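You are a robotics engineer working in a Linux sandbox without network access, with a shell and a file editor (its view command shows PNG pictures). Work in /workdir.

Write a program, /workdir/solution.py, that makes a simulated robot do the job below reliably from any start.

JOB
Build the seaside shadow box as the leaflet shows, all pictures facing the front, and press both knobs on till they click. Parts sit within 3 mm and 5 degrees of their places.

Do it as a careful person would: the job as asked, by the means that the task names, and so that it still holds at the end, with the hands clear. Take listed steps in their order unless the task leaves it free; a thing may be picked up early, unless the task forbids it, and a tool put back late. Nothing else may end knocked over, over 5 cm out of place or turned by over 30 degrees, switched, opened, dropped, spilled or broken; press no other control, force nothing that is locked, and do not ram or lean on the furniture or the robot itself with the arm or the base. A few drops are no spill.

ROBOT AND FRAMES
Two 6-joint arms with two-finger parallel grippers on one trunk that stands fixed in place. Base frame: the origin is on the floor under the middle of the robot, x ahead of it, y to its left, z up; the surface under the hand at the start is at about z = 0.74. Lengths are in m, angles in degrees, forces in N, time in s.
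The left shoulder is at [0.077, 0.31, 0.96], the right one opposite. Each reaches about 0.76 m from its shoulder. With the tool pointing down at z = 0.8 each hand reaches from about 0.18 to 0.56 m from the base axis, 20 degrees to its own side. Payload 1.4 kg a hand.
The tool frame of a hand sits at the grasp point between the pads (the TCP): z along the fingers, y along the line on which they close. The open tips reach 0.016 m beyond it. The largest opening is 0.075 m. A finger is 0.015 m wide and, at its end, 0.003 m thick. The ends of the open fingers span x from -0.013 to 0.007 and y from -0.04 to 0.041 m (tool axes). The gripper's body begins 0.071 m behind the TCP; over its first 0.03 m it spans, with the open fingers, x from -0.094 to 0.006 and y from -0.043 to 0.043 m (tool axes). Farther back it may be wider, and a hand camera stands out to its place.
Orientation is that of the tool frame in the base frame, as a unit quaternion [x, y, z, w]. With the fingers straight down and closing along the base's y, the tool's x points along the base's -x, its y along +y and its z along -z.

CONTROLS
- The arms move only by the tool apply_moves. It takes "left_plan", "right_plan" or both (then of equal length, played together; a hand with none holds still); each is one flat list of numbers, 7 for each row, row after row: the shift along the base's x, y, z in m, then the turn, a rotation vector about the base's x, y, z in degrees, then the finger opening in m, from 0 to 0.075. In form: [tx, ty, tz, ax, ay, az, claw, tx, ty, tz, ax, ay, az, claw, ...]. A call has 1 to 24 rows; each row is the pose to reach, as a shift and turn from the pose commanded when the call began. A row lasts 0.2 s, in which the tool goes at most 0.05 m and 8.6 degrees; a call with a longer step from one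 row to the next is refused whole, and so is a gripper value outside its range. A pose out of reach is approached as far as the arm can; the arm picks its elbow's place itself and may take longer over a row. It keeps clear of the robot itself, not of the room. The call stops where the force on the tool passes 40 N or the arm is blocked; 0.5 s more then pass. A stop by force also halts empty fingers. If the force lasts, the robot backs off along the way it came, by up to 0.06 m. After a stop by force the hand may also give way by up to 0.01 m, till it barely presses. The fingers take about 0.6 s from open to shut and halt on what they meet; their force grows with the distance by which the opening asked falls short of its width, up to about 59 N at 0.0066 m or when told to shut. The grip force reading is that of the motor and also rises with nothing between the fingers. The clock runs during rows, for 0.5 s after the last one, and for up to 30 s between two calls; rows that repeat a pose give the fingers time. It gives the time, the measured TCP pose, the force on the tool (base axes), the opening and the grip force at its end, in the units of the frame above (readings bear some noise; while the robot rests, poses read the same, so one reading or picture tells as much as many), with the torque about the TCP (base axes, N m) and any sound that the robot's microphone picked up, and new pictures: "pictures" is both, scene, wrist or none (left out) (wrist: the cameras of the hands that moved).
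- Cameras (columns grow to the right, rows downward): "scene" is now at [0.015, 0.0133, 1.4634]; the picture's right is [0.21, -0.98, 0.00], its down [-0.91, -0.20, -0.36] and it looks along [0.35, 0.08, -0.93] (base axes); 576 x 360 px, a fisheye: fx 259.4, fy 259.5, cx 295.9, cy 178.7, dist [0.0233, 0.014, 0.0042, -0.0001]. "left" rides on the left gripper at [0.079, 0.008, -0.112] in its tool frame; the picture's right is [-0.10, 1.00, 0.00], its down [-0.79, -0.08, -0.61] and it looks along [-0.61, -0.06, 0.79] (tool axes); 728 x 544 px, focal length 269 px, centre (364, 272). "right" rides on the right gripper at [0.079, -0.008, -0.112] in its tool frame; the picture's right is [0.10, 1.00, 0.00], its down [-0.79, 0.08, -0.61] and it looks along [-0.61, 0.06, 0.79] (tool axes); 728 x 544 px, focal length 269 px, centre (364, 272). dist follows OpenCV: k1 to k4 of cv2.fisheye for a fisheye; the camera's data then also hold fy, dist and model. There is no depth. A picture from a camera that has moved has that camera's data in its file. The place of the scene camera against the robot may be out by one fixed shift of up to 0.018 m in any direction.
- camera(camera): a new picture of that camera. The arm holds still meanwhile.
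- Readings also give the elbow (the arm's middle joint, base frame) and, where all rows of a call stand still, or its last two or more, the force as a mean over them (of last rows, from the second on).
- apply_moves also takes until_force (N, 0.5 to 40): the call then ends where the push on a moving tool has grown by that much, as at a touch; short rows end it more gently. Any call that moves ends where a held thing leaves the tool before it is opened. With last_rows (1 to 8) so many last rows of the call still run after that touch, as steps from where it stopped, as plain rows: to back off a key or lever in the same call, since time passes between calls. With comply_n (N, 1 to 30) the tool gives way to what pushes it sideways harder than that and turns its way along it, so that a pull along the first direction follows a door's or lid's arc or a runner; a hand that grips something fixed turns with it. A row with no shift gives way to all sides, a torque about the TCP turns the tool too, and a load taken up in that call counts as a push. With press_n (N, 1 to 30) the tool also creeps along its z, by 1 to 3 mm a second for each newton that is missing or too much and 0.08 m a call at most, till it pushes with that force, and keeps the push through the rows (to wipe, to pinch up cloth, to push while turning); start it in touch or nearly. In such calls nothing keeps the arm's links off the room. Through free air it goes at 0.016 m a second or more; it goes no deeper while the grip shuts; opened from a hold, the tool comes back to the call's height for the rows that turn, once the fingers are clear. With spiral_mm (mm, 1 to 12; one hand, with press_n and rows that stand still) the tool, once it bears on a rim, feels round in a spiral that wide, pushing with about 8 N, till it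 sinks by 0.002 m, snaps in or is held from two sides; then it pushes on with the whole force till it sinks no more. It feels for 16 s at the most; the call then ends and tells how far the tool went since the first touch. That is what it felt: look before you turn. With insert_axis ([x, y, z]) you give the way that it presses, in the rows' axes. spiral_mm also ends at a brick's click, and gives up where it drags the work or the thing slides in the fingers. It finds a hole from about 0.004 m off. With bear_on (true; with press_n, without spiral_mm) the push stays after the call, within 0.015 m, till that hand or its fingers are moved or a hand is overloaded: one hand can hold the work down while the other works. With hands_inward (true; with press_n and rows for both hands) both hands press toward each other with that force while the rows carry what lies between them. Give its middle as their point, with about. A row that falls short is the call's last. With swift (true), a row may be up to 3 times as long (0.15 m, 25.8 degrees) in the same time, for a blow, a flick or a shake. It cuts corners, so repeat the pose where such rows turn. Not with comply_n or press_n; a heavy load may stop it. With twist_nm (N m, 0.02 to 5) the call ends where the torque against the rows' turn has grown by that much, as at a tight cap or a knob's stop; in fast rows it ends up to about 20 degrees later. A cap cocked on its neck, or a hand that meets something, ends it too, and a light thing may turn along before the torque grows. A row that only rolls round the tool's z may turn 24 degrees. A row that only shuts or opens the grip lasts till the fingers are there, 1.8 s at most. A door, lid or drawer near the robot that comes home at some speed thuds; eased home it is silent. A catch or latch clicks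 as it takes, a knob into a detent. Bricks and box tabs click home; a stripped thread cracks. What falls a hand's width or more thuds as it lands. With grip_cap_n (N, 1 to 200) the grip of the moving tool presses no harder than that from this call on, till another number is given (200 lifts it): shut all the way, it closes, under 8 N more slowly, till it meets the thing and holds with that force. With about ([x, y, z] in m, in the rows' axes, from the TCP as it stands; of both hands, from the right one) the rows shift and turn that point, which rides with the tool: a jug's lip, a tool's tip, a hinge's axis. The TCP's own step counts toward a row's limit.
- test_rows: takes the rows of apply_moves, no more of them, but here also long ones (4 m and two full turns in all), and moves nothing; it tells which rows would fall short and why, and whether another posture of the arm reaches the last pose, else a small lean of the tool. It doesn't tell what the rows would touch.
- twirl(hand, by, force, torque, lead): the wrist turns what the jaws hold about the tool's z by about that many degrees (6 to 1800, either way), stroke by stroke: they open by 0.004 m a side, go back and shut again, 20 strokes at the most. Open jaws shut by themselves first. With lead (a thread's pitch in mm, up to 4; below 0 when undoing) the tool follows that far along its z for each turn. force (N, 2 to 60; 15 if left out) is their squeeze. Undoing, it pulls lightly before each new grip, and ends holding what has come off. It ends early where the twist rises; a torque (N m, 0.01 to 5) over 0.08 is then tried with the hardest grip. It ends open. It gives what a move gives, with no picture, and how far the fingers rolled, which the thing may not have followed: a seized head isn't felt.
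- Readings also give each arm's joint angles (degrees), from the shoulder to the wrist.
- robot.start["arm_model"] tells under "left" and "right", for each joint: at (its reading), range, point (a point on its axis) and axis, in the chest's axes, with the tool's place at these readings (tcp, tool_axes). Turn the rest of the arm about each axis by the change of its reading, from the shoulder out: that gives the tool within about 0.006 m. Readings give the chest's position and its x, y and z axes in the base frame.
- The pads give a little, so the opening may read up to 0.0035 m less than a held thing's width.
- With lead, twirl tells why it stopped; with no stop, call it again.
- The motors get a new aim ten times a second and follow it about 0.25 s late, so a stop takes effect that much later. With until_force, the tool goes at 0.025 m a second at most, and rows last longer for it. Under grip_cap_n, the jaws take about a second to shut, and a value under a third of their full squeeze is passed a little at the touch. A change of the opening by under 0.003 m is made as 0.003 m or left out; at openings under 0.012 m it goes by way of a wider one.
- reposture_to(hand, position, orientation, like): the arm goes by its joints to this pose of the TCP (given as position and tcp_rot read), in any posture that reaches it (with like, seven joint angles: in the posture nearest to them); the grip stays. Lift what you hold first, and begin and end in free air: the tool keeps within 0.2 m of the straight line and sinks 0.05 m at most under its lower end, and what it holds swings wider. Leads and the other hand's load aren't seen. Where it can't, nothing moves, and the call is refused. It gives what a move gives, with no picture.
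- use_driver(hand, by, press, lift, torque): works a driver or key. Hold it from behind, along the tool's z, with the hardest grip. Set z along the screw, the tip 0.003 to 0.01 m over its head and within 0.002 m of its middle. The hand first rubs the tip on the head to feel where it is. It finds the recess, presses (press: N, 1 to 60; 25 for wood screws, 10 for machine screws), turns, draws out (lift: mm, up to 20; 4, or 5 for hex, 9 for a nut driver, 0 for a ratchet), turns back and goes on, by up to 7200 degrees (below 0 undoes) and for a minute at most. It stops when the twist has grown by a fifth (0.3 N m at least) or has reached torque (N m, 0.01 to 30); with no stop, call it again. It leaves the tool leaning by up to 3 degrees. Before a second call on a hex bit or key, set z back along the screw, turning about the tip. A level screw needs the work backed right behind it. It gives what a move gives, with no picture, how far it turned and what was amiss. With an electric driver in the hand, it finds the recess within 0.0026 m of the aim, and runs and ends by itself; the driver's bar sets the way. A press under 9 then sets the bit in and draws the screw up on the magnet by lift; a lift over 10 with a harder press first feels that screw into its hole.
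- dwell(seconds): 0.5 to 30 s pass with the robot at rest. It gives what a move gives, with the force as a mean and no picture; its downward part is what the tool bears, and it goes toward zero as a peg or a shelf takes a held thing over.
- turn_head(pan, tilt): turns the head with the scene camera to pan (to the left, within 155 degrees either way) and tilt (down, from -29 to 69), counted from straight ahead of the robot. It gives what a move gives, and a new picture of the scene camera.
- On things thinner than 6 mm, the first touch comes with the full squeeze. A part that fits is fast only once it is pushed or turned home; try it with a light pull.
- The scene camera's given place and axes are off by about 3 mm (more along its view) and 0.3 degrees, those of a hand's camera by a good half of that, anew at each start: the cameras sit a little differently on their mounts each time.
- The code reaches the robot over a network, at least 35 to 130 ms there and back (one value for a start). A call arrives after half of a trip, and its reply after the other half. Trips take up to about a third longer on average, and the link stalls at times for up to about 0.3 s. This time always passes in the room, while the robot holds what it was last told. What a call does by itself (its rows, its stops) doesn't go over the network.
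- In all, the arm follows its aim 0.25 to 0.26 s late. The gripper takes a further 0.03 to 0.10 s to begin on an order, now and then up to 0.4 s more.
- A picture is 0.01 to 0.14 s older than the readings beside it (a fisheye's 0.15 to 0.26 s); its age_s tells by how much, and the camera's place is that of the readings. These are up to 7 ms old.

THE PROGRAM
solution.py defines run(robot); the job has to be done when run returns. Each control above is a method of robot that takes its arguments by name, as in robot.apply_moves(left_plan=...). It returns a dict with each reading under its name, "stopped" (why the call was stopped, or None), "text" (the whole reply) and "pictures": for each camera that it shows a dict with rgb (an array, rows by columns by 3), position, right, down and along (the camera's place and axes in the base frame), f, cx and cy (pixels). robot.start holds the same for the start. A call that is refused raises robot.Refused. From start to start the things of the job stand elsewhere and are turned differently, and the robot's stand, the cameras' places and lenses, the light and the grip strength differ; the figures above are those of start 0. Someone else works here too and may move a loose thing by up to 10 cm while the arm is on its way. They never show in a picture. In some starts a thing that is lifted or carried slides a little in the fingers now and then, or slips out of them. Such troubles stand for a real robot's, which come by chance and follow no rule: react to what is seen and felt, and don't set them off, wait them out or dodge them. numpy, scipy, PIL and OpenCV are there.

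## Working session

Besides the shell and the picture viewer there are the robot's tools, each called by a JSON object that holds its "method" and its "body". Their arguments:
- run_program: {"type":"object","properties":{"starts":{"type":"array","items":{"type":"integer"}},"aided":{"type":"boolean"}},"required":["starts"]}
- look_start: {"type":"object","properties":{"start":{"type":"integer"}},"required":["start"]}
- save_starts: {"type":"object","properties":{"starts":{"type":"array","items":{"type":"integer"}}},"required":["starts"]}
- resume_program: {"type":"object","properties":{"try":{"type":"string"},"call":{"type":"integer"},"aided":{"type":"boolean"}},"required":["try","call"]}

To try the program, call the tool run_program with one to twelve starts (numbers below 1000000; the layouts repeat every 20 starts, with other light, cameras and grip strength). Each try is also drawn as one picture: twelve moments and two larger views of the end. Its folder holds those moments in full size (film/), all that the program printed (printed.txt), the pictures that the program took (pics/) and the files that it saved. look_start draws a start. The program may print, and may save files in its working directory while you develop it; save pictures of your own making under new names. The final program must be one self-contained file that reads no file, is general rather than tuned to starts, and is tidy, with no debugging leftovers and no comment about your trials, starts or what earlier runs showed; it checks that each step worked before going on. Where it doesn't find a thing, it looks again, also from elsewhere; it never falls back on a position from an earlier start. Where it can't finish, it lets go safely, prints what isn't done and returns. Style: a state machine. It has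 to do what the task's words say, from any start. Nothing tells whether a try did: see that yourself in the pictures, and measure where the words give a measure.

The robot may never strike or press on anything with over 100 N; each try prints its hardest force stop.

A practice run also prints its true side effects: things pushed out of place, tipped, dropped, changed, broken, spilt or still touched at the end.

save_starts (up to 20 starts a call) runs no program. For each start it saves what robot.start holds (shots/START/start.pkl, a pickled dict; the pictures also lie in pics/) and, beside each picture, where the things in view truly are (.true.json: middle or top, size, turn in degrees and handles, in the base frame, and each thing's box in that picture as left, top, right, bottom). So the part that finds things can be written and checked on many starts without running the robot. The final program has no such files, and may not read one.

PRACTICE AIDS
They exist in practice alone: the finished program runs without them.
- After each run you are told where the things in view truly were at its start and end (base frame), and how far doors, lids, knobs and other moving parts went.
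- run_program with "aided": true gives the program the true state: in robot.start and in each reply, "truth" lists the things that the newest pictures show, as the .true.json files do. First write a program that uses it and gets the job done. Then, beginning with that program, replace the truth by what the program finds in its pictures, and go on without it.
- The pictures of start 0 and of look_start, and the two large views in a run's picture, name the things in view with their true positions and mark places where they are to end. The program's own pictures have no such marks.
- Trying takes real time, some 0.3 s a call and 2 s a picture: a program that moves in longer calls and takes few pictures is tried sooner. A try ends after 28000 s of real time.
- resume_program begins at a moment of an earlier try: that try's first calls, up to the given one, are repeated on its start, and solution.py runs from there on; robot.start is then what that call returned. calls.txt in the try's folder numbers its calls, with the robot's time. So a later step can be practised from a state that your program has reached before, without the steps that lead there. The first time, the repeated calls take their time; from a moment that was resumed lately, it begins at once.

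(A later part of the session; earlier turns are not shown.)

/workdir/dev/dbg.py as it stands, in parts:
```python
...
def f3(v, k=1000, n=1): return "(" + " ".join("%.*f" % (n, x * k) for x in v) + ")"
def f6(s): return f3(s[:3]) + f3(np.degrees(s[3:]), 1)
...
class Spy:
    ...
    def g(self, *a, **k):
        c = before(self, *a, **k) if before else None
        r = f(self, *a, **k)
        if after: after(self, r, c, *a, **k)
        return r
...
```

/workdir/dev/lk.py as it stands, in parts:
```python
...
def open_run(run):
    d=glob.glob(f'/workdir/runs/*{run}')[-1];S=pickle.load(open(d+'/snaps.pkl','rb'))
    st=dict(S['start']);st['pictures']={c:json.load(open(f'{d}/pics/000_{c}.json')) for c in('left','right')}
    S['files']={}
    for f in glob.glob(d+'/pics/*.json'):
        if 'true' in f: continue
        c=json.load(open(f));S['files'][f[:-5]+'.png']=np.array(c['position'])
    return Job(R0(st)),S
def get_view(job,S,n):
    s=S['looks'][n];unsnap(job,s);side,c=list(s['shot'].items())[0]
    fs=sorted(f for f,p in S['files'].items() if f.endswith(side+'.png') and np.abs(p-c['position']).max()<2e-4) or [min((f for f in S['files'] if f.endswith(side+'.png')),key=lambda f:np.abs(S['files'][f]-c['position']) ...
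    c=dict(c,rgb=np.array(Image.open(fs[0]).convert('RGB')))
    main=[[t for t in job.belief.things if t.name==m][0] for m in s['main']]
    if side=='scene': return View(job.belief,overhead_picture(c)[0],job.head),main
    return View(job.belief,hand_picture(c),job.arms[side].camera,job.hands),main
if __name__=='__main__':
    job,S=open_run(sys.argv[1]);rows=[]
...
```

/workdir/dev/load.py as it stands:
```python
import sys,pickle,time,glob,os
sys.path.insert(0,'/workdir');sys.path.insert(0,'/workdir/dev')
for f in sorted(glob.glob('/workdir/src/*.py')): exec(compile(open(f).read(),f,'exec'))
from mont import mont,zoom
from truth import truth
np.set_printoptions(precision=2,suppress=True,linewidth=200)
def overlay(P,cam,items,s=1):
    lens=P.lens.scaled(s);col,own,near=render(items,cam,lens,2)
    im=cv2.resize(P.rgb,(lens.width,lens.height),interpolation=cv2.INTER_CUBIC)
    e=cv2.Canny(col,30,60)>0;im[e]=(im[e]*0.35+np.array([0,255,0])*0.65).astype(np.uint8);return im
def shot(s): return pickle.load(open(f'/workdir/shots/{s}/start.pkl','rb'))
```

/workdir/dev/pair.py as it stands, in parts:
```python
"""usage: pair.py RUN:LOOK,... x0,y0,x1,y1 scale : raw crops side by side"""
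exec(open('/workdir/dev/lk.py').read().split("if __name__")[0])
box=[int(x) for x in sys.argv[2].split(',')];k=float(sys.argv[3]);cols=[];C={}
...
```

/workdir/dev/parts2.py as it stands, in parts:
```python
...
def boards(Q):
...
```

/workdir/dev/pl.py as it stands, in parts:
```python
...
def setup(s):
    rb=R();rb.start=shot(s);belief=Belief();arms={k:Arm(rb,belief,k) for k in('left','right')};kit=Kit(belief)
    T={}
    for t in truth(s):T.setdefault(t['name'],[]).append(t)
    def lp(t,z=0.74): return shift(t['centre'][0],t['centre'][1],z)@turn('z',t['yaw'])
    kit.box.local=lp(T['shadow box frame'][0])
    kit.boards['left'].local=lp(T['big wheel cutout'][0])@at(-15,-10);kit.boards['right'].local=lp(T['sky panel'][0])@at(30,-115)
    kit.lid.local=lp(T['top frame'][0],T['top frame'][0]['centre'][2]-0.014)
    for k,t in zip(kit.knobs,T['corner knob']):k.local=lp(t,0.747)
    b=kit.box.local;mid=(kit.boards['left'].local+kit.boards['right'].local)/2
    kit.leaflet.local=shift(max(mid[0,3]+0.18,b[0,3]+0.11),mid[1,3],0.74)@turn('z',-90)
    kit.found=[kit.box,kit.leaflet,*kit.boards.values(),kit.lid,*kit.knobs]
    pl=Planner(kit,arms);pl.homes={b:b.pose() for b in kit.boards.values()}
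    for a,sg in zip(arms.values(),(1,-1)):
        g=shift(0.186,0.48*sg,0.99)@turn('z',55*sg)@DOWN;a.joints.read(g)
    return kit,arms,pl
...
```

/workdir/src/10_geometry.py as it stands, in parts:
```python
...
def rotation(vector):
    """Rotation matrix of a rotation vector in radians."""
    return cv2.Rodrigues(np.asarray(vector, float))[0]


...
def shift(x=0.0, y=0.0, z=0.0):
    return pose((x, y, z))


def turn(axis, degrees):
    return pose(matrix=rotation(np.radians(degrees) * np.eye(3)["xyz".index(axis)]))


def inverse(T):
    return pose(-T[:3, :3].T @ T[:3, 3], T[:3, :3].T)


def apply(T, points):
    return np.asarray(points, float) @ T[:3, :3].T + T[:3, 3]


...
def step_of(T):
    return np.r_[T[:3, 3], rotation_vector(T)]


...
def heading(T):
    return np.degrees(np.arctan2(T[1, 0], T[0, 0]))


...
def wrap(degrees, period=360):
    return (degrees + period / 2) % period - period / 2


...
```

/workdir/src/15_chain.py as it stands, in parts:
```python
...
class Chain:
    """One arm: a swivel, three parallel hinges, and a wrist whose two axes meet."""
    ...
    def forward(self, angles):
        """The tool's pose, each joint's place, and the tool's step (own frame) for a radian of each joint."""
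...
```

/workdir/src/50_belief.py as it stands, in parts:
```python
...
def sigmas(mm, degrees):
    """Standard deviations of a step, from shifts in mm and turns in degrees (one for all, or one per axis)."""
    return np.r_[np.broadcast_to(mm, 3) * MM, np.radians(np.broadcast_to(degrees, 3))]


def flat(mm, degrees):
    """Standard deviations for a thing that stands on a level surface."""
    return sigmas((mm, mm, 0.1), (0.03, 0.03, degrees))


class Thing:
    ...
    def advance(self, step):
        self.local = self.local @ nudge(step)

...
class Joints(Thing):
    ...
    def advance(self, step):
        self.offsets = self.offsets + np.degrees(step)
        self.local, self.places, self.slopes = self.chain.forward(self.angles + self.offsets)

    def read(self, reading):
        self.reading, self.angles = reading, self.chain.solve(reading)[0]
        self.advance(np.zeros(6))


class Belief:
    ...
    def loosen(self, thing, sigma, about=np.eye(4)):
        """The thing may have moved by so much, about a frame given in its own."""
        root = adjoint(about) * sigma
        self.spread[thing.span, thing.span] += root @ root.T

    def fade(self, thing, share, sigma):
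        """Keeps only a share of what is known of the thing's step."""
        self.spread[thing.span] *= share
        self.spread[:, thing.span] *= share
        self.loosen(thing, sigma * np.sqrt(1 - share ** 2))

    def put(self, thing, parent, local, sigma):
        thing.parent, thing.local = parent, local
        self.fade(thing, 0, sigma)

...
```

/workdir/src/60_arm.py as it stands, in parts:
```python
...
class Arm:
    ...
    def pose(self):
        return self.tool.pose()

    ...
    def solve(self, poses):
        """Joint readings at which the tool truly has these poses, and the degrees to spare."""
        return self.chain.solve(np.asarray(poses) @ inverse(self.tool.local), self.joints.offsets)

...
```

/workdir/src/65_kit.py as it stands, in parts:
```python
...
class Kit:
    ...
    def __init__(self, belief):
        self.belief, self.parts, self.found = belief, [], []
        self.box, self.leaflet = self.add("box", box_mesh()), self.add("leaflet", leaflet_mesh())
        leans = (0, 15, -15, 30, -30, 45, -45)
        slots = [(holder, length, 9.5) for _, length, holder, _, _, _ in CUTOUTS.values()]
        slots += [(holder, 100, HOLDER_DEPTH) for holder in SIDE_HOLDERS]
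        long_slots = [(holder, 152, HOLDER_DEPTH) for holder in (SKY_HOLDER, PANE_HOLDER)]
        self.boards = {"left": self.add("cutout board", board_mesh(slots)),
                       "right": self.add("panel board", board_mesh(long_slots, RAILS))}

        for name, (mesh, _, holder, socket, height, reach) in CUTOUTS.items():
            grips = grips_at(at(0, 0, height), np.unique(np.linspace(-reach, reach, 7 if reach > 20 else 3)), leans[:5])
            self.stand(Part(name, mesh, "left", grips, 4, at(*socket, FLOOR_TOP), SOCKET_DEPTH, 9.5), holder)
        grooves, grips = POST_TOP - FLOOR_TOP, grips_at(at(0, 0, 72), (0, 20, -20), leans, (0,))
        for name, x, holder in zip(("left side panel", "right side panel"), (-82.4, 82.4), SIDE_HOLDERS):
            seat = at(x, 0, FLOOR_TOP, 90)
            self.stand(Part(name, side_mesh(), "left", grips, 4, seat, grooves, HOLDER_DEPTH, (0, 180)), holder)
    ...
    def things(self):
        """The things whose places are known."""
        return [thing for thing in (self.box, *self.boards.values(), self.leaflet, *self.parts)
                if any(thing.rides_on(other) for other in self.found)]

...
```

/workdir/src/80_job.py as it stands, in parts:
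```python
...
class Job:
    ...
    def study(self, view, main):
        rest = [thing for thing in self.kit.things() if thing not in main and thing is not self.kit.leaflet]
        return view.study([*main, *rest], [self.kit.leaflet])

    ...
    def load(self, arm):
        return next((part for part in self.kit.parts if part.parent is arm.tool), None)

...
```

View /workdir/v/a.png

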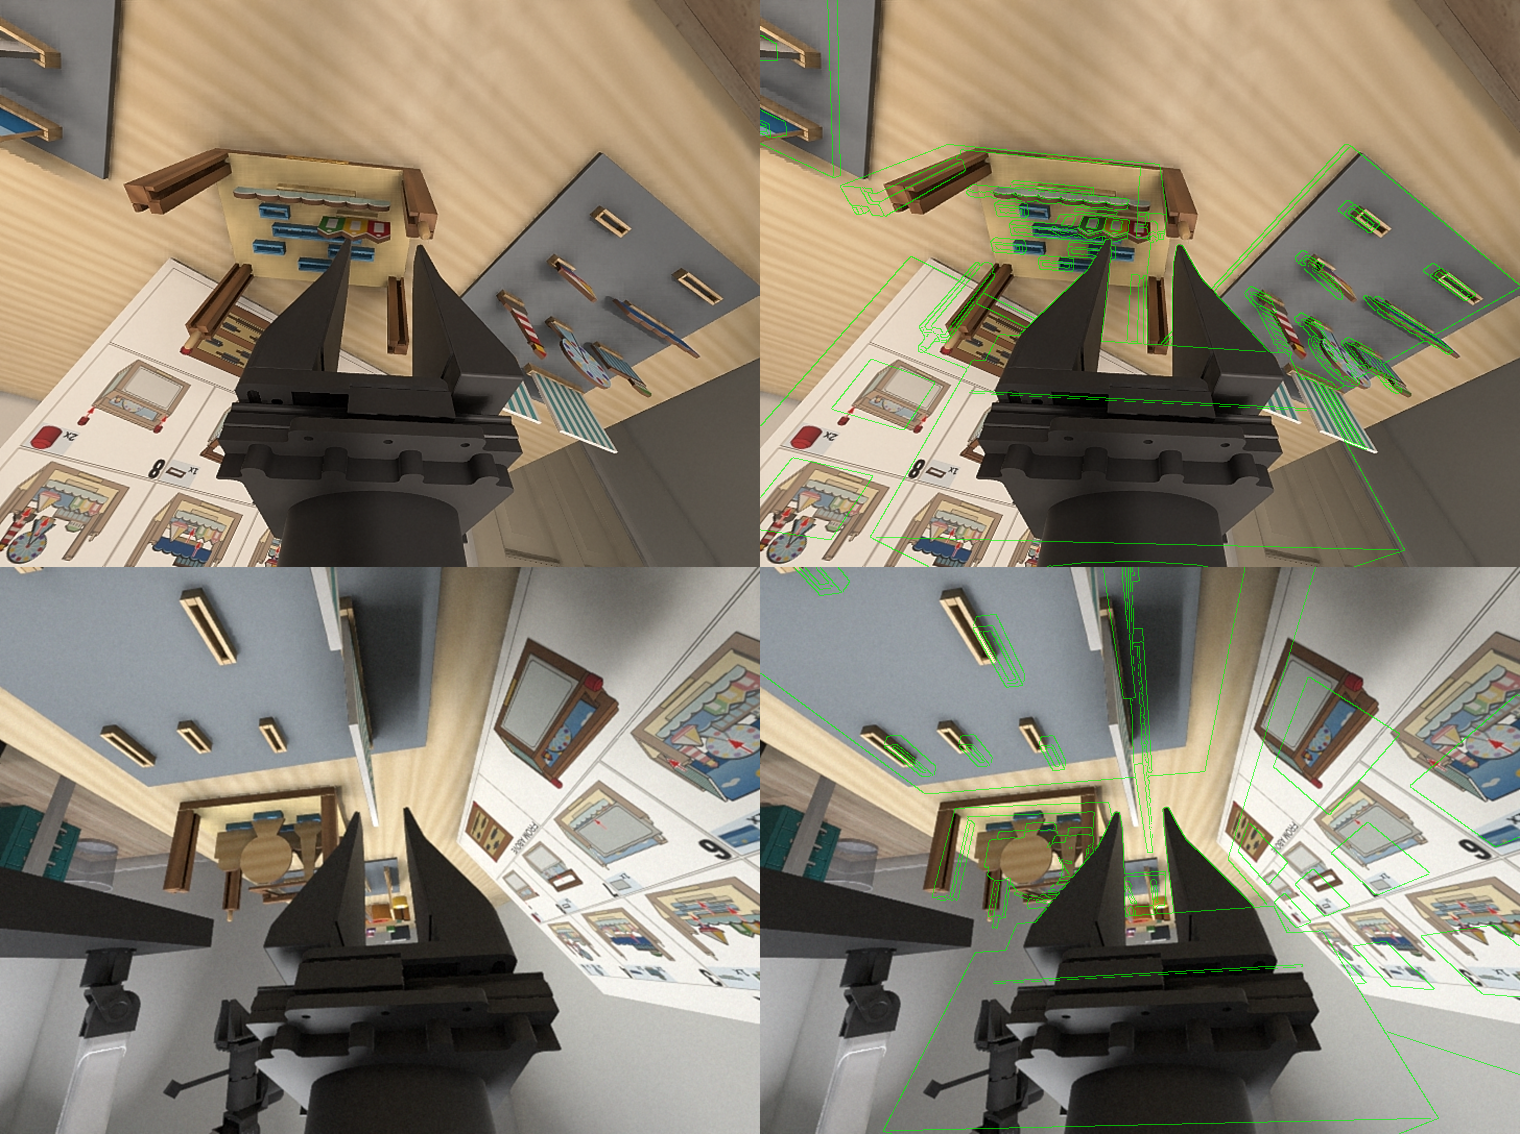

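```bash
cd /workdir && cat > dev/off.py <<'E'
"""per-look joint offsets with the world pinned to the truth: off.py RUN [step]"""
exec(open('/workdir/dev/lk.py').read().split("if __name__")[0])
job,S=open_run(sys.argv[1]);step=int(sys.argv[2]) if len(sys.argv)>2 else 1
out=[]
for n in range(0,len(S['looks']),step):
    v,main=get_view(job,S,n)
    if v.camera is job.head: continue
    arm=[a for a in job.arms.values() if a.camera is v.camera][0];b=job.belief;k=job.kit
    T={t['name']:t for t in S['looks'][n]['truth'] or []};use=[]
    for th,name in ((k.box,'shadow box frame'),(k.boards['left'],'cutout board'),(k.boards['right'],'panel board')):
        if name in T:
            t=T[name];h=heading(th.pose());yaw=h+wrap(t['yaw']-h,90)
            b.put(th,None,shift(t['centre'][0],t['centre'][1],0.74)@turn('z',yaw),flat(.4,.3));use.append(th)
    use.sort(key=lambda t:t is not main[0])
    if not use: continue
    b.fade(arm.joints,0,np.radians([.3,.4,.4,3,3,4]));arm.tool.local=np.eye(4);b.fade(arm.tool,0,sigmas(.5,.1))
    o0=arm.joints.offsets.copy();arm.joints.offsets=o0*[0,0,0,1,1,1];arm.joints.advance(np.zeros(6))
    m=v.study(use,[t for t in k.things() if t not in use])
    P=arm.pose();places=arm.joints.places;com=apply(P,(-0.035,0,-0.11));J=arm.joints.slopes
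    f=P[:3,:3].T@(0,0,-1.0);g=J.T@np.r_[f,np.cross((-0.035,0,-0.11),f)]
    out.append((arm.side,n,'%s %3d %.2f q%s off%s g%s'%(arm.side[0],n,m[use[0]].share,f3(arm.joints.angles,1,0),f3(arm.joints.offsets,1),f3(g[3:],1000,0))))
for x in sorted(out):print(x[2])
E
python3 dev/off.py 013_start3 1 > /tmp/o3.txt & python3 dev/off.py 013_start6 4 > /tmp/o6.txt; wait; cat /tmp/o3.txt; echo; cat /tmp/o6.txt
```

```text
l   3 0.98 q(18 11 97 66 90 5) off(0.8 -0.7 0.2 -2.2 2.4 0.3) g(11 -1 0)
l   4 0.75 q(44 43 54 68 87 3) off(1.1 -0.1 0.3 -2.8 2.4 0.4) g(31 1 -0)
l   5 0.74 q(44 43 54 68 87 3) off(1.1 -0.1 0.2 -2.7 2.4 0.4) g(31 1 -0)
l   6 0.26 q(-2 9 140 36 58 -91) off(0.1 -0.1 0.1 -1.3 1.3 -1.0) g(-7 21 -0)
l   7 0.09 q(-2 16 139 30 58 -91) off(0.0 0.0 0.0 -2.9 2.4 0.6) g(-6 20 -0)
l   8 0.28 q(-2 13 137 35 58 -91) off(0.0 0.0 0.0 -3.0 2.4 0.6) g(-5 20 -0)
l   9 0.55 q(48 53 49 52 81 -13) off(0.5 0.0 0.1 -2.4 1.2 0.5) g(52 5 -0)
l  10 0.28 q(48 57 64 33 80 -13) off(0.0 0.0 0.0 -2.9 2.6 0.3) g(54 5 -0)
l  11 0.06 q(48 57 65 30 80 -13) off(0.0 0.0 0.0 -2.9 2.6 0.3) g(58 5 0)
l  12 0.29 q(48 57 65 32 80 -13) off(0.0 0.0 0.0 -3.0 2.6 0.2) g(56 5 -0)
l  13 0.45 q(48 57 67 29 80 -13) off(1.2 -0.0 0.2 -2.1 2.3 0.6) g(55 5 -0)
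l  14 0.33 q(48 56 66 32 79 -13) off(0.0 0.0 0.0 -2.9 2.6 0.2) g(55 5 -0)
l  15 0.30 q(48 57 66 30 79 -13) off(0.0 0.0 0.0 -3.0 2.7 0.2) g(56 5 -0)
l  16 0.32 q(48 57 65 32 79 -13) off(0.0 0.0 0.0 -3.0 2.7 0.2) g(56 5 -0)
l  17 0.39 q(48 58 65 32 79 -13) off(0.0 0.0 0.0 -3.0 2.7 0.1) g(55 5 -0)
l  18 0.34 q(48 56 65 32 79 -13) off(0.0 0.0 0.0 -3.0 2.7 0.1) g(56 6 -0)
l  19 0.44 q(48 57 67 29 79 -13) off(1.1 -0.0 0.1 -1.9 2.1 0.5) g(54 6 -0)
l  20 0.62 q(48 51 52 50 79 -13) off(0.6 -0.0 0.1 -2.3 1.4 0.5) g(55 7 -0)
l  21 0.68 q(37 15 123 35 75 -50) off(1.4 -1.3 0.5 -2.1 1.9 0.7) g(16 6 -0)
l  22 0.40 q(37 21 127 26 76 -50) off(1.2 -1.1 0.1 -1.4 1.3 0.4) g(13 6 -0)
l  23 0.55 q(37 18 125 30 76 -51) off(1.4 -0.9 -0.1 -1.3 1.8 0.7) g(15 5 -0)
l  24 0.58 q(46 66 36 67 83 -17) off(1.1 0.2 0.1 -2.5 2.2 0.7) g(22 2 -0)
l  25 0.10 q(47 66 42 61 83 -16) off(0.0 0.0 0.0 -3.0 2.6 -0.0) g(25 2 -0)
l  26 0.08 q(47 67 43 59 83 -16) off(0.0 0.0 0.0 -3.1 2.6 -0.0) g(24 2 -0)
l  27 0.50 q(47 65 39 65 83 -16) off(1.1 0.1 0.1 -2.3 1.9 0.7) g(21 2 -0)
l  30 0.57 q(25 17 120 32 61 -59) off(0.8 -0.8 -0.0 -1.2 2.0 0.1) g(25 18 -0)
l  31 0.63 q(25 23 123 22 61 -60) off(0.9 -0.8 0.4 -1.7 1.6 0.2) g(26 18 -0)
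l  32 0.60 q(25 20 122 26 62 -60) off(0.9 -0.9 0.1 -1.3 2.2 0.1) g(27 17 -0)
l  33 0.42 q(47 62 37 55 80 -15) off(0.7 0.0 0.0 -2.3 1.5 0.6) g(53 5 -0)
l  34 0.46 q(47 62 37 55 80 -15) off(0.7 0.0 0.0 -2.3 1.5 0.6) g(53 5 -0)
r   0 0.81 q(-26 9 99 66 89 5) off(0.9 1.2 -0.3 3.3 0.9 1.4) g(-5 1 0)
r   1 0.80 q(22 24 79 66 89 3) off(-0.0 1.1 0.4 1.6 2.4 -0.3) g(9 -1 0)
r   2 0.77 q(22 24 79 66 89 3) off(-0.0 1.1 0.4 1.6 2.4 -0.3) g(10 -1 0)
r  28 0.67 q(34 33 83 60 89 9) off(-0.1 1.2 0.3 1.3 3.7 -0.4) g(-7 -1 0)
r  29 0.72 q(34 33 83 60 89 9) off(-0.2 1.2 0.3 1.3 3.5 -0.6) g(-7 -1 0)

l   8 0.48 q(12 22 126 24 76 -74) off(0.1 0.3 -0.0 1.6 1.5 -1.0) g(10 4 0)
l  12 0.33 q(53 56 63 45 81 -35) off(0.0 0.0 0.0 4.2 -0.6 -2.3) g(18 4 -0)
l  16 0.35 q(53 55 64 46 81 -36) off(0.0 0.0 0.0 4.2 -0.5 -2.2) g(18 4 -0)
l  20 0.54 q(54 52 45 68 83 -35) off(-0.5 0.8 0.4 2.6 2.1 -2.4) g(18 -0 0)
l  24 0.59 q(52 56 35 72 83 -36) off(-0.3 0.8 0.4 2.9 2.1 -2.4) g(22 -1 1)
l  28 0.10 q(52 57 60 46 82 -36) off(0.0 0.0 0.0 4.5 -0.5 -2.4) g(20 3 0)
l  32 0.39 q(29 33 100 25 65 -53) off(-0.2 0.2 -0.4 3.1 2.6 0.6) g(35 14 0)
l  36 0.40 q(53 61 33 59 72 -32) off(-0.8 0.4 0.3 4.0 0.7 -2.0) g(43 11 -0)
l  40 0.54 q(49 49 52 50 71 -36) off(-0.2 0.5 0.3 3.4 2.3 -3.3) g(47 10 1)
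l  44 0.30 q(6 35 90 45 61 -78) off(-0.1 -0.2 -0.2 2.2 0.2 -1.1) g(16 19 0)
l  48 0.21 q(46 54 64 35 69 -39) off(0.0 0.0 0.0 4.8 -0.7 -2.6) g(41 14 -0)
l  56 0.39 q(26 44 77 40 65 -56) off(-0.2 0.4 -0.2 2.6 1.6 -0.9) g(33 15 0)
l  60 0.90 q(47 60 38 56 112 44) off(-1.3 1.0 0.2 2.1 -0.4 -4.0) g(44 -14 0)
l  64 0.94 q(49 44 50 60 111 46) off(-1.2 1.1 0.1 2.3 -0.2 -3.9) g(44 -13 -0)
l  68 0.47 q(17 61 38 66 63 -66) off(-0.8 -0.9 -0.8 1.1 -0.5 -2.3) g(29 18 1)
l  72 0.52 q(50 31 67 55 71 -35) off(-0.3 0.3 0.2 3.5 1.4 -1.7) g(44 11 0)
l  76 0.25 q(50 35 87 31 72 -36) off(-0.6 0.2 0.2 3.8 0.8 -1.3) g(42 11 0)
l  80 0.23 q(50 36 87 32 72 -36) off(-0.5 0.2 0.2 3.8 0.7 -1.3) g(41 11 0)
l  84 0.39 q(50 36 86 33 71 -37) off(-0.4 0.3 0.3 2.9 1.7 -0.1) g(42 10 0)
l  88 0.23 q(50 35 83 37 72 -38) off(-0.6 0.2 0.3 3.9 0.8 -1.3) g(40 11 0)
l  92 0.31 q(5 53 52 66 61 -80) off(-0.0 -0.1 -0.2 3.1 0.9 -0.1) g(11 19 0)
l  96 0.20 q(50 38 64 52 112 46) off(-0.5 0.1 0.1 3.3 -0.7 -3.7) g(44 -14 -0)
r   0 0.97 q(-18 31 70 73 90 5) off(0.9 0.3 -0.3 2.4 2.1 -0.3) g(-0 -1 0)
r   4 0.77 q(10 29 92 57 88 -111) off(0.0 0.8 -0.2 1.0 1.0 -1.0) g(5 -7 0)
r  52 0.55 q(37 37 86 54 88 39) off(0.0 0.9 -1.0 1.7 3.0 -1.0) g(-5 5 0)
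r 100 0.59 q(2 63 44 69 118 -89) off(0.4 -0.3 -0.4 2.1 0.6 -1.1) g(4 -35 0)
r 104 0.61 q(6 9 117 47 58 99) off(0.8 1.1 -0.3 1.0 2.7 0.2) g(13 35 -0)
r 108 0.63 q(6 9 117 47 58 99) off(0.9 1.0 -0.3 1.0 2.7 0.2) g(13 36 -0)
r 112 0.64 q(6 9 117 48 58 100) off(0.9 1.0 -0.3 1.0 2.7 0.3) g(13 35 -0)
r 116 0.66 q(6 6 111 55 58 100) off(0.6 1.0 -0.1 1.1 2.6 -0.0) g(14 35 -0)
r 120 0.66 q(6 10 118 45 58 100) off(0.8 1.0 -0.4 1.0 2.7 0.3) g(13 35 -0)
r 124 0.57 q(6 11 120 41 55 100) off(0.9 1.1 -0.3 0.9 2.4 0.3) g(14 38 -0)
r 128 0.34 q(6 13 122 37 55 99) off(1.0 0.9 -0.2 1.1 2.3 0.9) g(14 38 -0)
```

```bash
cd /workdir && cat > dev/off.py <<'E'
"""per-look tool error against the truth: off.py RUN [step]"""
exec(open('/workdir/dev/lk.py').read().split("if __name__")[0])
job,S=open_run(sys.argv[1]);step=int(sys.argv[2]) if len(sys.argv)>2 else 1
out=[];last={}
for n in range(0,len(S['looks']),step):
    v,main=get_view(job,S,n)
    if v.camera is job.head: continue
    arm=[a for a in job.arms.values() if a.camera is v.camera][0];b=job.belief;k=job.kit
    if arm.side in last and np.abs(last[arm.side]-arm.joints.angles).max()<12: continue
    T={t['name']:t for t in S['looks'][n]['truth'] or []};th=main[0]
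    name={'box':'shadow box frame'}.get(th.name,th.name)
    if name not in T or th in k.parts: continue
    b.loosen(arm.tool,sigmas(1,.3));m=job.study(v,main)
    if m[th].share<.6: continue
    last[arm.side]=arm.joints.angles
    t=T[name];h=heading(th.pose());W=shift(t['centre'][0],t['centre'][1],0.74)@turn('z',h+wrap(t['yaw']-h,90))
    P=W@inverse(th.pose())@arm.pose();R=arm.joints.reading
    e=step_of(inverse(R)@P);J=arm.chain.forward(arm.joints.angles)[2];w=1/sigmas(1.5,.4);pr=np.radians([1,1,1,4,4,4])
    o=np.linalg.solve((J.T*w**2)@J+np.diag(pr**-2),(J.T*w**2)@e)
    f=P[:3,:3].T@(0,0,-1.0);g=J.T@np.r_[f,np.cross((-0.035,0,-0.11),f)]
    out.append(dict(side=arm.side,n=n,q=arm.joints.angles,e=e,J=J,g=g,o=o,name=th.name))
    out[-1]['s']='%s %3d %s q%s off%s res%s g%s'%(arm.side[0],n,th.name[:3],f3(arm.joints.angles,1,0),f3(np.degrees(o),1),f6(e-J@o),f3(g[1:],1000,0))
for x in sorted(out,key=lambda x:(x['side'],x['n'])):print(x['s'])
pickle.dump(out,open('/tmp/off_%s.pkl'%sys.argv[1],'wb'))
E
python3 dev/off.py 013_start3 1 > /tmp/o3.txt & python3 dev/off.py 013_start6 1 > /tmp/o6.txt; wait; cat /tmp/o3.txt; echo; cat /tmp/o6.txt
```

```text
l   3 cut q(18 11 97 66 90 5) off(1.3 -1.3 0.8 -2.3 2.5 0.7) res(1.2 -0.4 0.3)(-0.1 -0.4 0.0) g(300 264 12 -1 0)
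l   5 box q(44 43 54 68 87 3) off(1.8 -0.7 0.7 -2.8 3.2 1.4) res(1.7 -0.4 0.2)(-0.1 -0.5 0.0) g(450 281 32 1 -0)
l   6 cut q(-2 9 140 36 58 -91) off(1.0 -2.3 1.7 -2.5 2.1 0.1) res(-1.1 -1.9 0.2)(-0.6 0.3 0.1) g(213 186 -2 20 -0)
l   9 box q(48 53 49 52 81 -13) off(1.6 -0.4 0.8 -3.1 3.4 1.0) res(1.6 -0.9 -0.1)(-0.3 -0.5 0.0) g(507 305 54 4 0)
l  10 box q(48 57 64 33 80 -13) off(1.6 -0.5 1.1 -3.4 3.3 1.1) res(1.5 -0.9 -0.5)(-0.3 -0.5 0.0) g(511 298 54 4 0)
l  20 box q(48 51 52 50 79 -13) off(1.6 -0.4 0.9 -3.1 3.4 1.0) res(1.6 -0.9 -0.2)(-0.3 -0.5 0.0) g(505 308 57 5 -0)
l  21 cut q(37 15 123 35 75 -50) off(2.2 -1.5 1.0 -2.9 2.5 1.5) res(-0.1 -1.7 0.0)(-0.5 -0.1 0.1) g(286 232 16 5 -0)
l  24 box q(46 66 36 67 83 -17) off(1.4 -0.3 0.6 -2.9 3.0 1.1) res(2.0 -1.0 0.1)(-0.3 -0.6 0.0) g(510 275 24 2 -0)
l  30 cut q(25 17 120 32 61 -59) off(1.6 -1.7 1.4 -3.0 2.5 1.1) res(-0.1 -1.8 0.1)(-0.6 -0.1 0.1) g(308 247 28 17 -0)
l  34 box q(47 62 37 55 80 -15) off(1.5 -0.4 0.8 -2.9 3.2 0.8) res(2.4 -1.2 -0.4)(-0.3 -0.8 0.1) g(531 305 55 4 0)
r   0 pan q(-26 9 99 66 89 5) off(1.5 2.0 -1.3 3.6 1.1 1.6) res(-1.7 0.8 -0.4)(0.2 0.5 -0.0) g(308 243 -6 0 0)
r   2 box q(22 24 79 66 89 3) off(-0.6 2.8 -2.5 3.8 1.6 -1.1) res(-3.7 -0.0 -0.8)(0.0 1.1 -0.0) g(385 257 5 0 0)
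r  29 box q(34 33 83 60 89 9) off(-1.2 2.5 -2.6 4.1 2.0 -1.6) res(-3.5 0.1 -0.5)(0.1 1.0 -0.0) g(391 229 -12 0 0)

l   2 cut q(19 33 67 74 90 5) off(-0.9 2.3 -2.3 3.2 -0.6 -3.3) res(-3.9 -0.0 -1.1)(-0.0 1.1 0.0) g(407 248 -5 1 -0)
l   3 box q(44 53 38 61 87 56) off(-1.6 1.1 -0.4 3.3 -0.5 -3.0) res(-1.8 -1.8 0.3)(-0.6 0.5 0.1) g(519 297 47 9 -3)
l   7 cut q(12 19 124 30 76 -73) off(-1.3 2.2 -2.7 4.3 -0.7 -3.2) res(0.1 2.6 0.2)(0.8 0.1 -0.1) g(293 192 6 6 -0)
l  10 box q(53 52 45 68 82 -36) off(-1.9 1.2 -0.6 3.5 -0.9 -3.8) res(-1.7 1.9 -0.2)(0.6 0.6 -0.1) g(488 268 16 3 -0)
l  11 box q(53 55 64 46 81 -35) off(-1.9 1.4 -1.3 4.0 -0.9 -3.9) res(-1.6 2.0 0.4)(0.6 0.6 -0.1) g(483 256 18 3 -0)
l  20 box q(54 52 45 68 83 -35) off(-2.1 1.2 -0.7 3.6 -0.9 -3.9) res(-1.8 2.0 -0.2)(0.6 0.6 -0.1) g(490 269 17 2 0)
l  21 cut q(39 30 100 35 79 -46) off(-1.9 1.9 -2.1 4.6 -1.0 -4.2) res(-1.0 2.2 0.3)(0.7 0.4 -0.1) g(382 232 16 4 -0)
l  24 box q(52 56 35 72 83 -36) off(-2.0 1.0 -0.2 3.4 -1.0 -3.8) res(-1.5 1.8 -0.2)(0.5 0.5 -0.1) g(499 270 20 2 0)
l  25 box q(52 56 59 48 83 -36) off(-1.9 1.5 -1.3 4.0 -0.9 -4.0) res(-1.8 2.1 0.5)(0.6 0.6 -0.1) g(493 262 20 2 0)
l  29 box q(52 56 35 72 82 -36) off(-1.9 1.0 -0.3 3.5 -0.9 -3.8) res(-1.7 2.0 -0.2)(0.6 0.6 -0.1) g(500 270 21 2 0)
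l  30 cut q(29 31 98 30 65 -53) off(-1.5 2.0 -2.4 4.6 -1.0 -3.5) res(-0.7 2.7 0.3)(0.8 0.4 -0.1) g(404 255 33 16 0)
l  33 box q(53 58 37 56 72 -33) off(-2.0 1.1 -0.2 3.7 -1.2 -3.7) res(-1.4 1.8 0.3)(0.5 0.5 -0.1) g(531 298 46 11 -0)
l  34 box q(53 60 52 40 72 -33) off(-2.0 1.4 -0.9 4.1 -1.1 -3.8) res(-1.5 2.1 0.8)(0.6 0.6 -0.1) g(529 292 46 11 -0)
l  36 box q(53 61 33 59 72 -32) off(-1.9 1.0 0.0 3.8 -1.1 -3.7) res(-1.1 1.5 0.2)(0.4 0.4 -0.0) g(535 295 44 12 -0)
l  37 cut q(8 26 112 31 61 -76) off(-0.8 2.4 -3.2 4.7 -0.8 -2.8) res(0.2 3.2 0.1)(1.0 0.1 -0.1) g(343 215 15 20 0)
l  40 box q(49 49 52 50 71 -36) off(-1.9 1.6 -0.9 3.9 -1.3 -3.6) res(-1.6 2.2 0.4)(0.7 0.6 -0.1) g(510 298 46 12 0)
l  41 box q(49 53 68 30 70 -36) off(-1.8 1.7 -1.6 4.5 -1.1 -3.7) res(-1.4 2.3 1.0)(0.7 0.6 -0.1) g(504 281 47 12 0)
l  43 box q(49 50 52 50 70 -36) off(-1.9 1.6 -1.0 3.9 -1.2 -3.6) res(-1.8 2.4 0.4)(0.7 0.6 -0.1) g(512 299 46 12 0)
l  44 cut q(6 35 90 45 61 -78) off(-0.7 2.3 -3.2 4.4 -0.7 -2.5) res(-0.1 3.7 -0.2)(1.2 0.1 -0.2) g(406 241 12 20 0)
l  47 box q(46 51 44 58 69 -39) off(-1.9 1.4 -0.8 3.7 -1.2 -3.6) res(-1.9 2.6 0.2)(0.8 0.7 -0.1) g(511 295 43 13 -0)
l  48 box q(46 54 64 35 69 -39) off(-1.7 1.7 -1.7 4.3 -1.0 -3.7) res(-1.6 2.6 0.9)(0.8 0.6 -0.1) g(506 282 43 13 -0)
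l  50 box q(45 53 42 59 69 -39) off(-1.8 1.4 -0.7 3.7 -1.1 -3.6) res(-1.9 2.6 0.2)(0.8 0.7 -0.1) g(515 293 41 14 -0)
l  54 cut q(26 42 74 44 64 -55) off(-1.5 2.1 -2.6 4.4 -1.0 -3.3) res(-1.3 3.6 0.2)(1.1 0.5 -0.2) g(463 275 32 17 0)
l  57 box q(47 59 38 57 112 44) off(-1.6 1.2 -0.4 2.7 -1.1 -3.8) res(-1.9 -1.7 0.7)(-0.5 0.6 0.1) g(531 292 40 -14 0)
l  59 box q(47 60 51 43 112 44) off(-1.6 1.5 -1.0 2.8 -0.9 -3.7) res(-1.8 -1.9 1.1)(-0.6 0.6 0.1) g(526 287 40 -15 0)
l  60 box q(47 60 38 56 112 44) off(-1.6 1.2 -0.4 2.7 -1.1 -3.8) res(-1.9 -1.7 0.7)(-0.5 0.6 0.1) g(532 292 40 -15 0)
l  61 cut q(17 36 83 47 63 -66) off(-1.0 2.3 -2.9 4.4 -0.9 -3.1) res(-0.8 3.7 -0.1)(1.2 0.3 -0.2) g(429 261 21 19 -0)
l  64 box q(49 44 50 60 111 46) off(-1.8 1.4 -0.7 2.8 -1.2 -3.9) res(-1.9 -1.6 0.4)(-0.5 0.6 0.1) g(493 291 40 -14 -0)
l  65 box q(49 46 71 37 111 46) off(-1.8 1.6 -1.3 3.1 -1.1 -4.0) res(-1.6 -1.5 0.9)(-0.5 0.5 0.1) g(483 277 39 -14 -0)
l  67 box q(49 46 47 61 111 46) off(-1.7 1.4 -0.7 2.8 -1.0 -3.8) res(-1.9 -1.7 0.3)(-0.5 0.6 0.1) g(496 290 38 -14 -0)
l  69 cut q(17 60 40 65 62 -66) off(-1.1 1.5 -1.1 3.3 -0.8 -2.8) res(-1.2 4.2 -0.2)(1.3 0.4 -0.2) g(509 272 19 19 -0)
l  72 box q(50 31 67 55 71 -35) off(-1.9 1.6 -0.8 3.7 -0.9 -3.5) res(-1.1 1.7 -0.1)(0.5 0.4 -0.1) g(448 296 44 12 -0)
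l  74 box q(50 35 87 31 71 -36) off(-2.1 1.7 -1.6 4.2 -0.9 -3.5) res(-1.1 2.0 0.4)(0.6 0.5 -0.1) g(443 276 43 12 -0)
l  75 box q(50 31 74 48 71 -36) off(-2.2 1.6 -1.1 4.3 -1.3 -4.5) res(-1.1 1.9 -0.0)(0.6 0.4 -0.1) g(446 294 43 12 -0)
l  76 box q(50 35 87 31 72 -36) off(-2.3 1.7 -1.5 4.4 -1.4 -4.3) res(-1.0 2.0 0.4)(0.6 0.4 -0.1) g(442 275 43 11 -0)
l  77 box q(50 31 74 48 71 -36) off(-2.1 1.6 -1.1 4.3 -1.3 -4.4) res(-1.2 1.9 -0.0)(0.6 0.4 -0.1) g(446 294 43 12 -0)
l  78 box q(50 36 87 31 71 -36) off(-2.2 1.7 -1.5 4.5 -1.4 -4.3) res(-1.0 2.0 0.4)(0.6 0.4 -0.1) g(442 275 42 12 -0)
l  79 box q(50 31 73 49 71 -37) off(-2.1 1.7 -1.2 4.2 -1.2 -4.1) res(-1.2 2.0 0.0)(0.6 0.5 -0.1) g(447 294 42 12 -0)
l  80 box q(50 36 87 32 72 -36) off(-2.3 1.7 -1.6 4.4 -1.4 -4.0) res(-1.1 2.1 0.4)(0.6 0.4 -0.1) g(443 275 42 12 -0)
l  81 box q(50 32 73 50 72 -37) off(-2.1 1.7 -1.1 4.1 -1.0 -3.7) res(-1.2 1.9 0.0)(0.6 0.4 -0.1) g(448 293 42 11 -0)
l  82 box q(50 36 87 32 72 -37) off(-2.2 1.7 -1.6 4.3 -1.3 -3.7) res(-1.0 2.1 0.4)(0.6 0.4 -0.1) g(443 274 42 11 -0)
l  83 box q(50 32 73 50 72 -37) off(-2.0 1.7 -1.1 3.9 -0.9 -3.3) res(-1.2 2.0 0.0)(0.6 0.5 -0.1) g(447 292 41 11 0)
l  84 box q(50 36 86 33 71 -37) off(-2.1 1.7 -1.5 4.1 -1.0 -3.3) res(-1.0 2.0 0.4)(0.6 0.4 -0.1) g(443 275 41 12 -0)
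l  85 box q(50 33 64 58 71 -37) off(-2.1 1.7 -1.1 4.2 -1.1 -4.1) res(-1.4 2.1 -0.2)(0.6 0.5 -0.1) g(449 292 40 12 -0)
l  87 box q(50 36 87 31 71 -38) off(-2.3 1.7 -1.5 4.4 -1.3 -4.0) res(-1.0 2.1 0.4)(0.6 0.4 -0.1) g(442 271 40 12 -0)
l  92 cut q(5 53 52 66 61 -80) off(-0.9 2.1 -2.3 3.5 -0.9 -2.3) res(-0.4 5.2 -0.7)(1.7 0.1 -0.3) g(482 260 9 21 -0)
l  95 box q(50 39 56 59 112 46) off(-2.1 1.5 -0.7 2.4 -1.6 -4.8) res(-1.8 -1.3 0.4)(-0.4 0.6 0.1) g(476 290 39 -14 -0)
l  98 box q(50 43 78 35 112 46) off(-2.1 1.6 -1.3 2.8 -1.5 -4.8) res(-1.5 -1.2 0.9)(-0.4 0.5 0.1) g(468 271 37 -15 0)
r   0 pan q(-18 31 70 73 90 5) off(1.2 0.7 -1.1 2.8 2.2 -0.1) res(-1.5 0.5 -0.5)(0.1 0.4 -0.0) g(397 251 -1 -1 0)
r   1 box q(14 39 56 75 88 5) off(0.3 1.0 -1.5 2.4 2.1 -1.2) res(-2.8 0.3 -0.8)(0.1 0.8 -0.0) g(433 257 6 1 -0)
r   4 box q(10 29 92 57 88 -111) off(0.3 1.7 -2.5 3.4 1.7 -1.3) res(0.9 -2.5 -0.5)(-0.8 -0.3 0.1) g(377 237 1 -8 -0)
r   6 box q(38 38 78 65 89 40) off(-0.1 1.3 -2.0 2.7 2.5 -1.2) res(-2.0 1.5 -0.6)(0.5 0.6 -0.1) g(402 230 -14 5 0)
r  53 box q(34 18 108 51 90 -55) off(-0.2 1.5 -1.9 2.7 2.0 -1.5) res(-1.0 -1.6 -0.3)(-0.5 0.3 0.1) g(320 226 -3 -9 0)
r  89 box q(18 37 78 43 95 21) off(0.3 1.3 -1.7 2.6 2.1 -0.7) res(-2.0 0.9 0.3)(0.3 0.6 -0.1) g(447 278 34 -4 -0)
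r 100 pan q(2 63 44 69 118 -89) off(1.0 0.9 -1.3 2.6 1.9 -0.9) res(-0.4 -3.4 -0.5)(-1.1 0.1 0.2) g(492 250 -0 -36 0)
r 103 box q(6 6 111 55 59 101) off(0.8 1.5 -1.5 2.1 2.8 0.6) res(0.5 1.5 -0.2)(0.5 -0.2 -0.1) g(294 254 12 34 -0)
r 124 box q(6 11 120 41 55 100) off(0.8 1.8 -2.1 3.0 2.4 -0.5) res(0.3 2.0 -0.0)(0.7 -0.1 -0.1) g(293 229 12 38 0)
```

```bash
cd /workdir && (for s in 0 1 2; do python3 dev/off.py 013_start$s 1 >/dev/null; done & for s in 4 5 7; do python3 dev/off.py 013_start$s 1 > /dev/null; done; wait); cat > dev/off2.py <<'E'
exec(open('/workdir/dev/lk.py').read().split("if __name__")[0])
ch={k:Chain(shot(0),k) for k in('left','right')}
for s in (6,3):
  D=pickle.load(open('/tmp/off_013_start%d.pkl'%s,'rb'))
  for side in ('left','right'):
    seen=[]
    for x in D:
        if x['side']!=side or any(np.abs(x['q']-q).max()<22 for q in seen):continue
        seen.append(x['q']);T,pl,J=ch[side].forward(x['q']);R=T[:3,:3]
        A=rotation(np.array([0,0,1.])*np.arctan2(*(pl[3]-pl[0])[1::-1])).T
        print(s,side[0],x['n'],'q',f3(x['q'],1,0),'tool',f6(x['e']),'armplane',f6(np.r_[A@R@x['e'][:3],A@R@x['e'][3:]]))
E
python3 dev/off2.py
```

```text
6 l 2 q (19 33 67 74 90 5) tool (1.0 7.3 3.3)(0.2 4.4 2.4) armplane (-1.3 7.2 -3.5)(-0.3 4.4 -2.5)
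6 l 3 q (44 53 38 61 87 56) tool (-5.4 21.1 5.8)(-3.9 2.5 1.5) armplane (-9.7 15.9 -12.8)(0.9 4.6 -1.5)
6 l 7 q (12 19 124 30 76 -73) tool (6.7 1.8 0.8)(4.1 0.5 1.0) armplane (0.2 6.5 -2.5)(-0.5 3.7 -2.0)
6 l 10 q (53 52 45 68 82 -36) tool (19.6 7.5 3.0)(3.1 3.4 1.3) armplane (-9.8 17.0 -8.2)(-0.0 4.4 -2.0)
6 l 11 q (53 55 64 46 81 -35) tool (19.6 7.8 2.3)(3.1 3.5 1.4) armplane (-9.7 17.2 -7.9)(0.1 4.4 -2.1)
6 l 21 q (39 30 100 35 79 -46) tool (15.0 4.4 1.4)(3.9 2.8 1.5) armplane (-6.1 13.3 -5.6)(-0.1 4.4 -2.5)
6 l 44 q (6 35 90 45 61 -78) tool (5.2 1.8 1.1)(4.0 0.0 0.0) armplane (1.3 4.2 -3.4)(-0.4 3.5 -2.0)
6 l 54 q (26 42 74 44 64 -55) tool (13.9 4.5 0.2)(3.9 1.8 0.1) armplane (-1.8 12.5 -7.3)(0.0 3.8 -2.0)
6 l 57 q (47 59 38 57 112 44) tool (2.9 19.0 11.6)(-2.8 3.5 3.8) armplane (-10.7 15.1 -12.6)(0.5 5.6 -1.9)
6 l 65 q (49 46 71 37 111 46) tool (0.3 18.6 11.9)(-3.0 3.4 3.8) armplane (-9.5 16.1 -11.8)(0.5 5.6 -1.9)
6 l 69 q (17 60 40 65 62 -66) tool (13.2 -1.6 2.1)(4.1 1.1 -0.1) armplane (-4.9 9.1 -8.6)(-0.2 3.7 -2.0)
6 l 75 q (50 31 74 48 71 -36) tool (21.0 8.5 0.0)(3.1 3.4 1.0) armplane (-7.9 18.0 -11.1)(0.6 4.0 -2.5)
6 r 0 q (-18 31 70 73 90 5) tool (6.2 1.2 -1.7)(2.5 2.7 -1.3) armplane (-6.2 1.8 1.0)(-2.3 2.9 1.0)
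6 r 1 q (14 39 56 75 88 5) tool (1.7 -4.5 -0.8)(2.3 2.5 -1.5) armplane (-2.2 -4.4 0.3)(-2.3 2.6 1.2)
6 r 4 q (10 29 92 57 88 -111) tool (2.4 -0.0 -0.4)(-3.8 0.4 -1.4) armplane (0.8 -2.2 0.4)(-1.8 3.3 1.5)
6 r 6 q (38 38 78 65 89 40) tool (-4.9 -7.4 -0.1)(3.7 0.5 -1.2) armplane (-1.0 -8.8 -0.1)(-2.5 2.7 1.3)
6 r 53 q (34 18 108 51 90 -55) tool (6.4 -4.3 -1.6)(-1.2 3.3 -1.2) armplane (-0.3 -7.7 1.5)(-2.1 2.9 1.1)
6 r 100 q (2 63 44 69 118 -89) tool (-3.8 -0.3 -4.7)(-2.5 2.0 -2.7) armplane (0.2 5.6 2.4)(-2.0 3.5 1.0)
6 r 103 q (6 6 111 55 59 101) tool (-5.0 0.8 5.6)(2.2 -3.3 1.0) armplane (0.9 -1.5 -7.4)(-2.9 2.8 0.2)
3 l 3 q (18 11 97 66 90 5) tool (-5.3 -1.0 -1.1)(-2.2 -3.3 0.6) armplane (5.2 -0.6 1.7)(2.5 -3.1 -0.3)
3 l 5 q (44 43 54 68 87 3) tool (-7.7 -7.3 0.2)(-2.7 -3.4 0.5) armplane (7.8 -6.9 2.3)(2.9 -3.2 0.5)
3 l 6 q (-2 9 140 36 58 -91) tool (0.4 0.8 -1.8)(-2.7 2.5 2.4) armplane (0.9 1.3 1.2)(2.4 -3.6 -0.8)
3 l 10 q (48 57 64 33 80 -13) tool (-8.3 -5.0 2.9)(-3.3 -2.3 0.9) armplane (7.0 -7.1 1.5)(2.6 -3.1 0.8)
3 l 21 q (37 15 123 35 75 -50) tool (-9.4 1.3 -1.2)(-4.0 -0.1 1.5) armplane (6.6 -5.9 3.5)(2.6 -3.5 -0.4)
3 l 24 q (46 66 36 67 83 -17) tool (-8.6 -3.0 3.3)(-3.5 -2.1 0.7) armplane (7.8 -5.7 -1.1)(2.8 -3.1 0.3)
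3 r 0 q (-26 9 99 66 89 5) tool (8.5 5.9 2.1)(1.5 4.8 0.1) armplane (-7.7 6.6 -2.9)(-1.1 4.9 -0.2)
3 r 2 q (22 24 79 66 89 3) tool (2.3 -10.3 4.6)(2.0 5.0 -0.4) armplane (-1.9 -10.0 -5.3)(-1.8 5.1 0.2)
```

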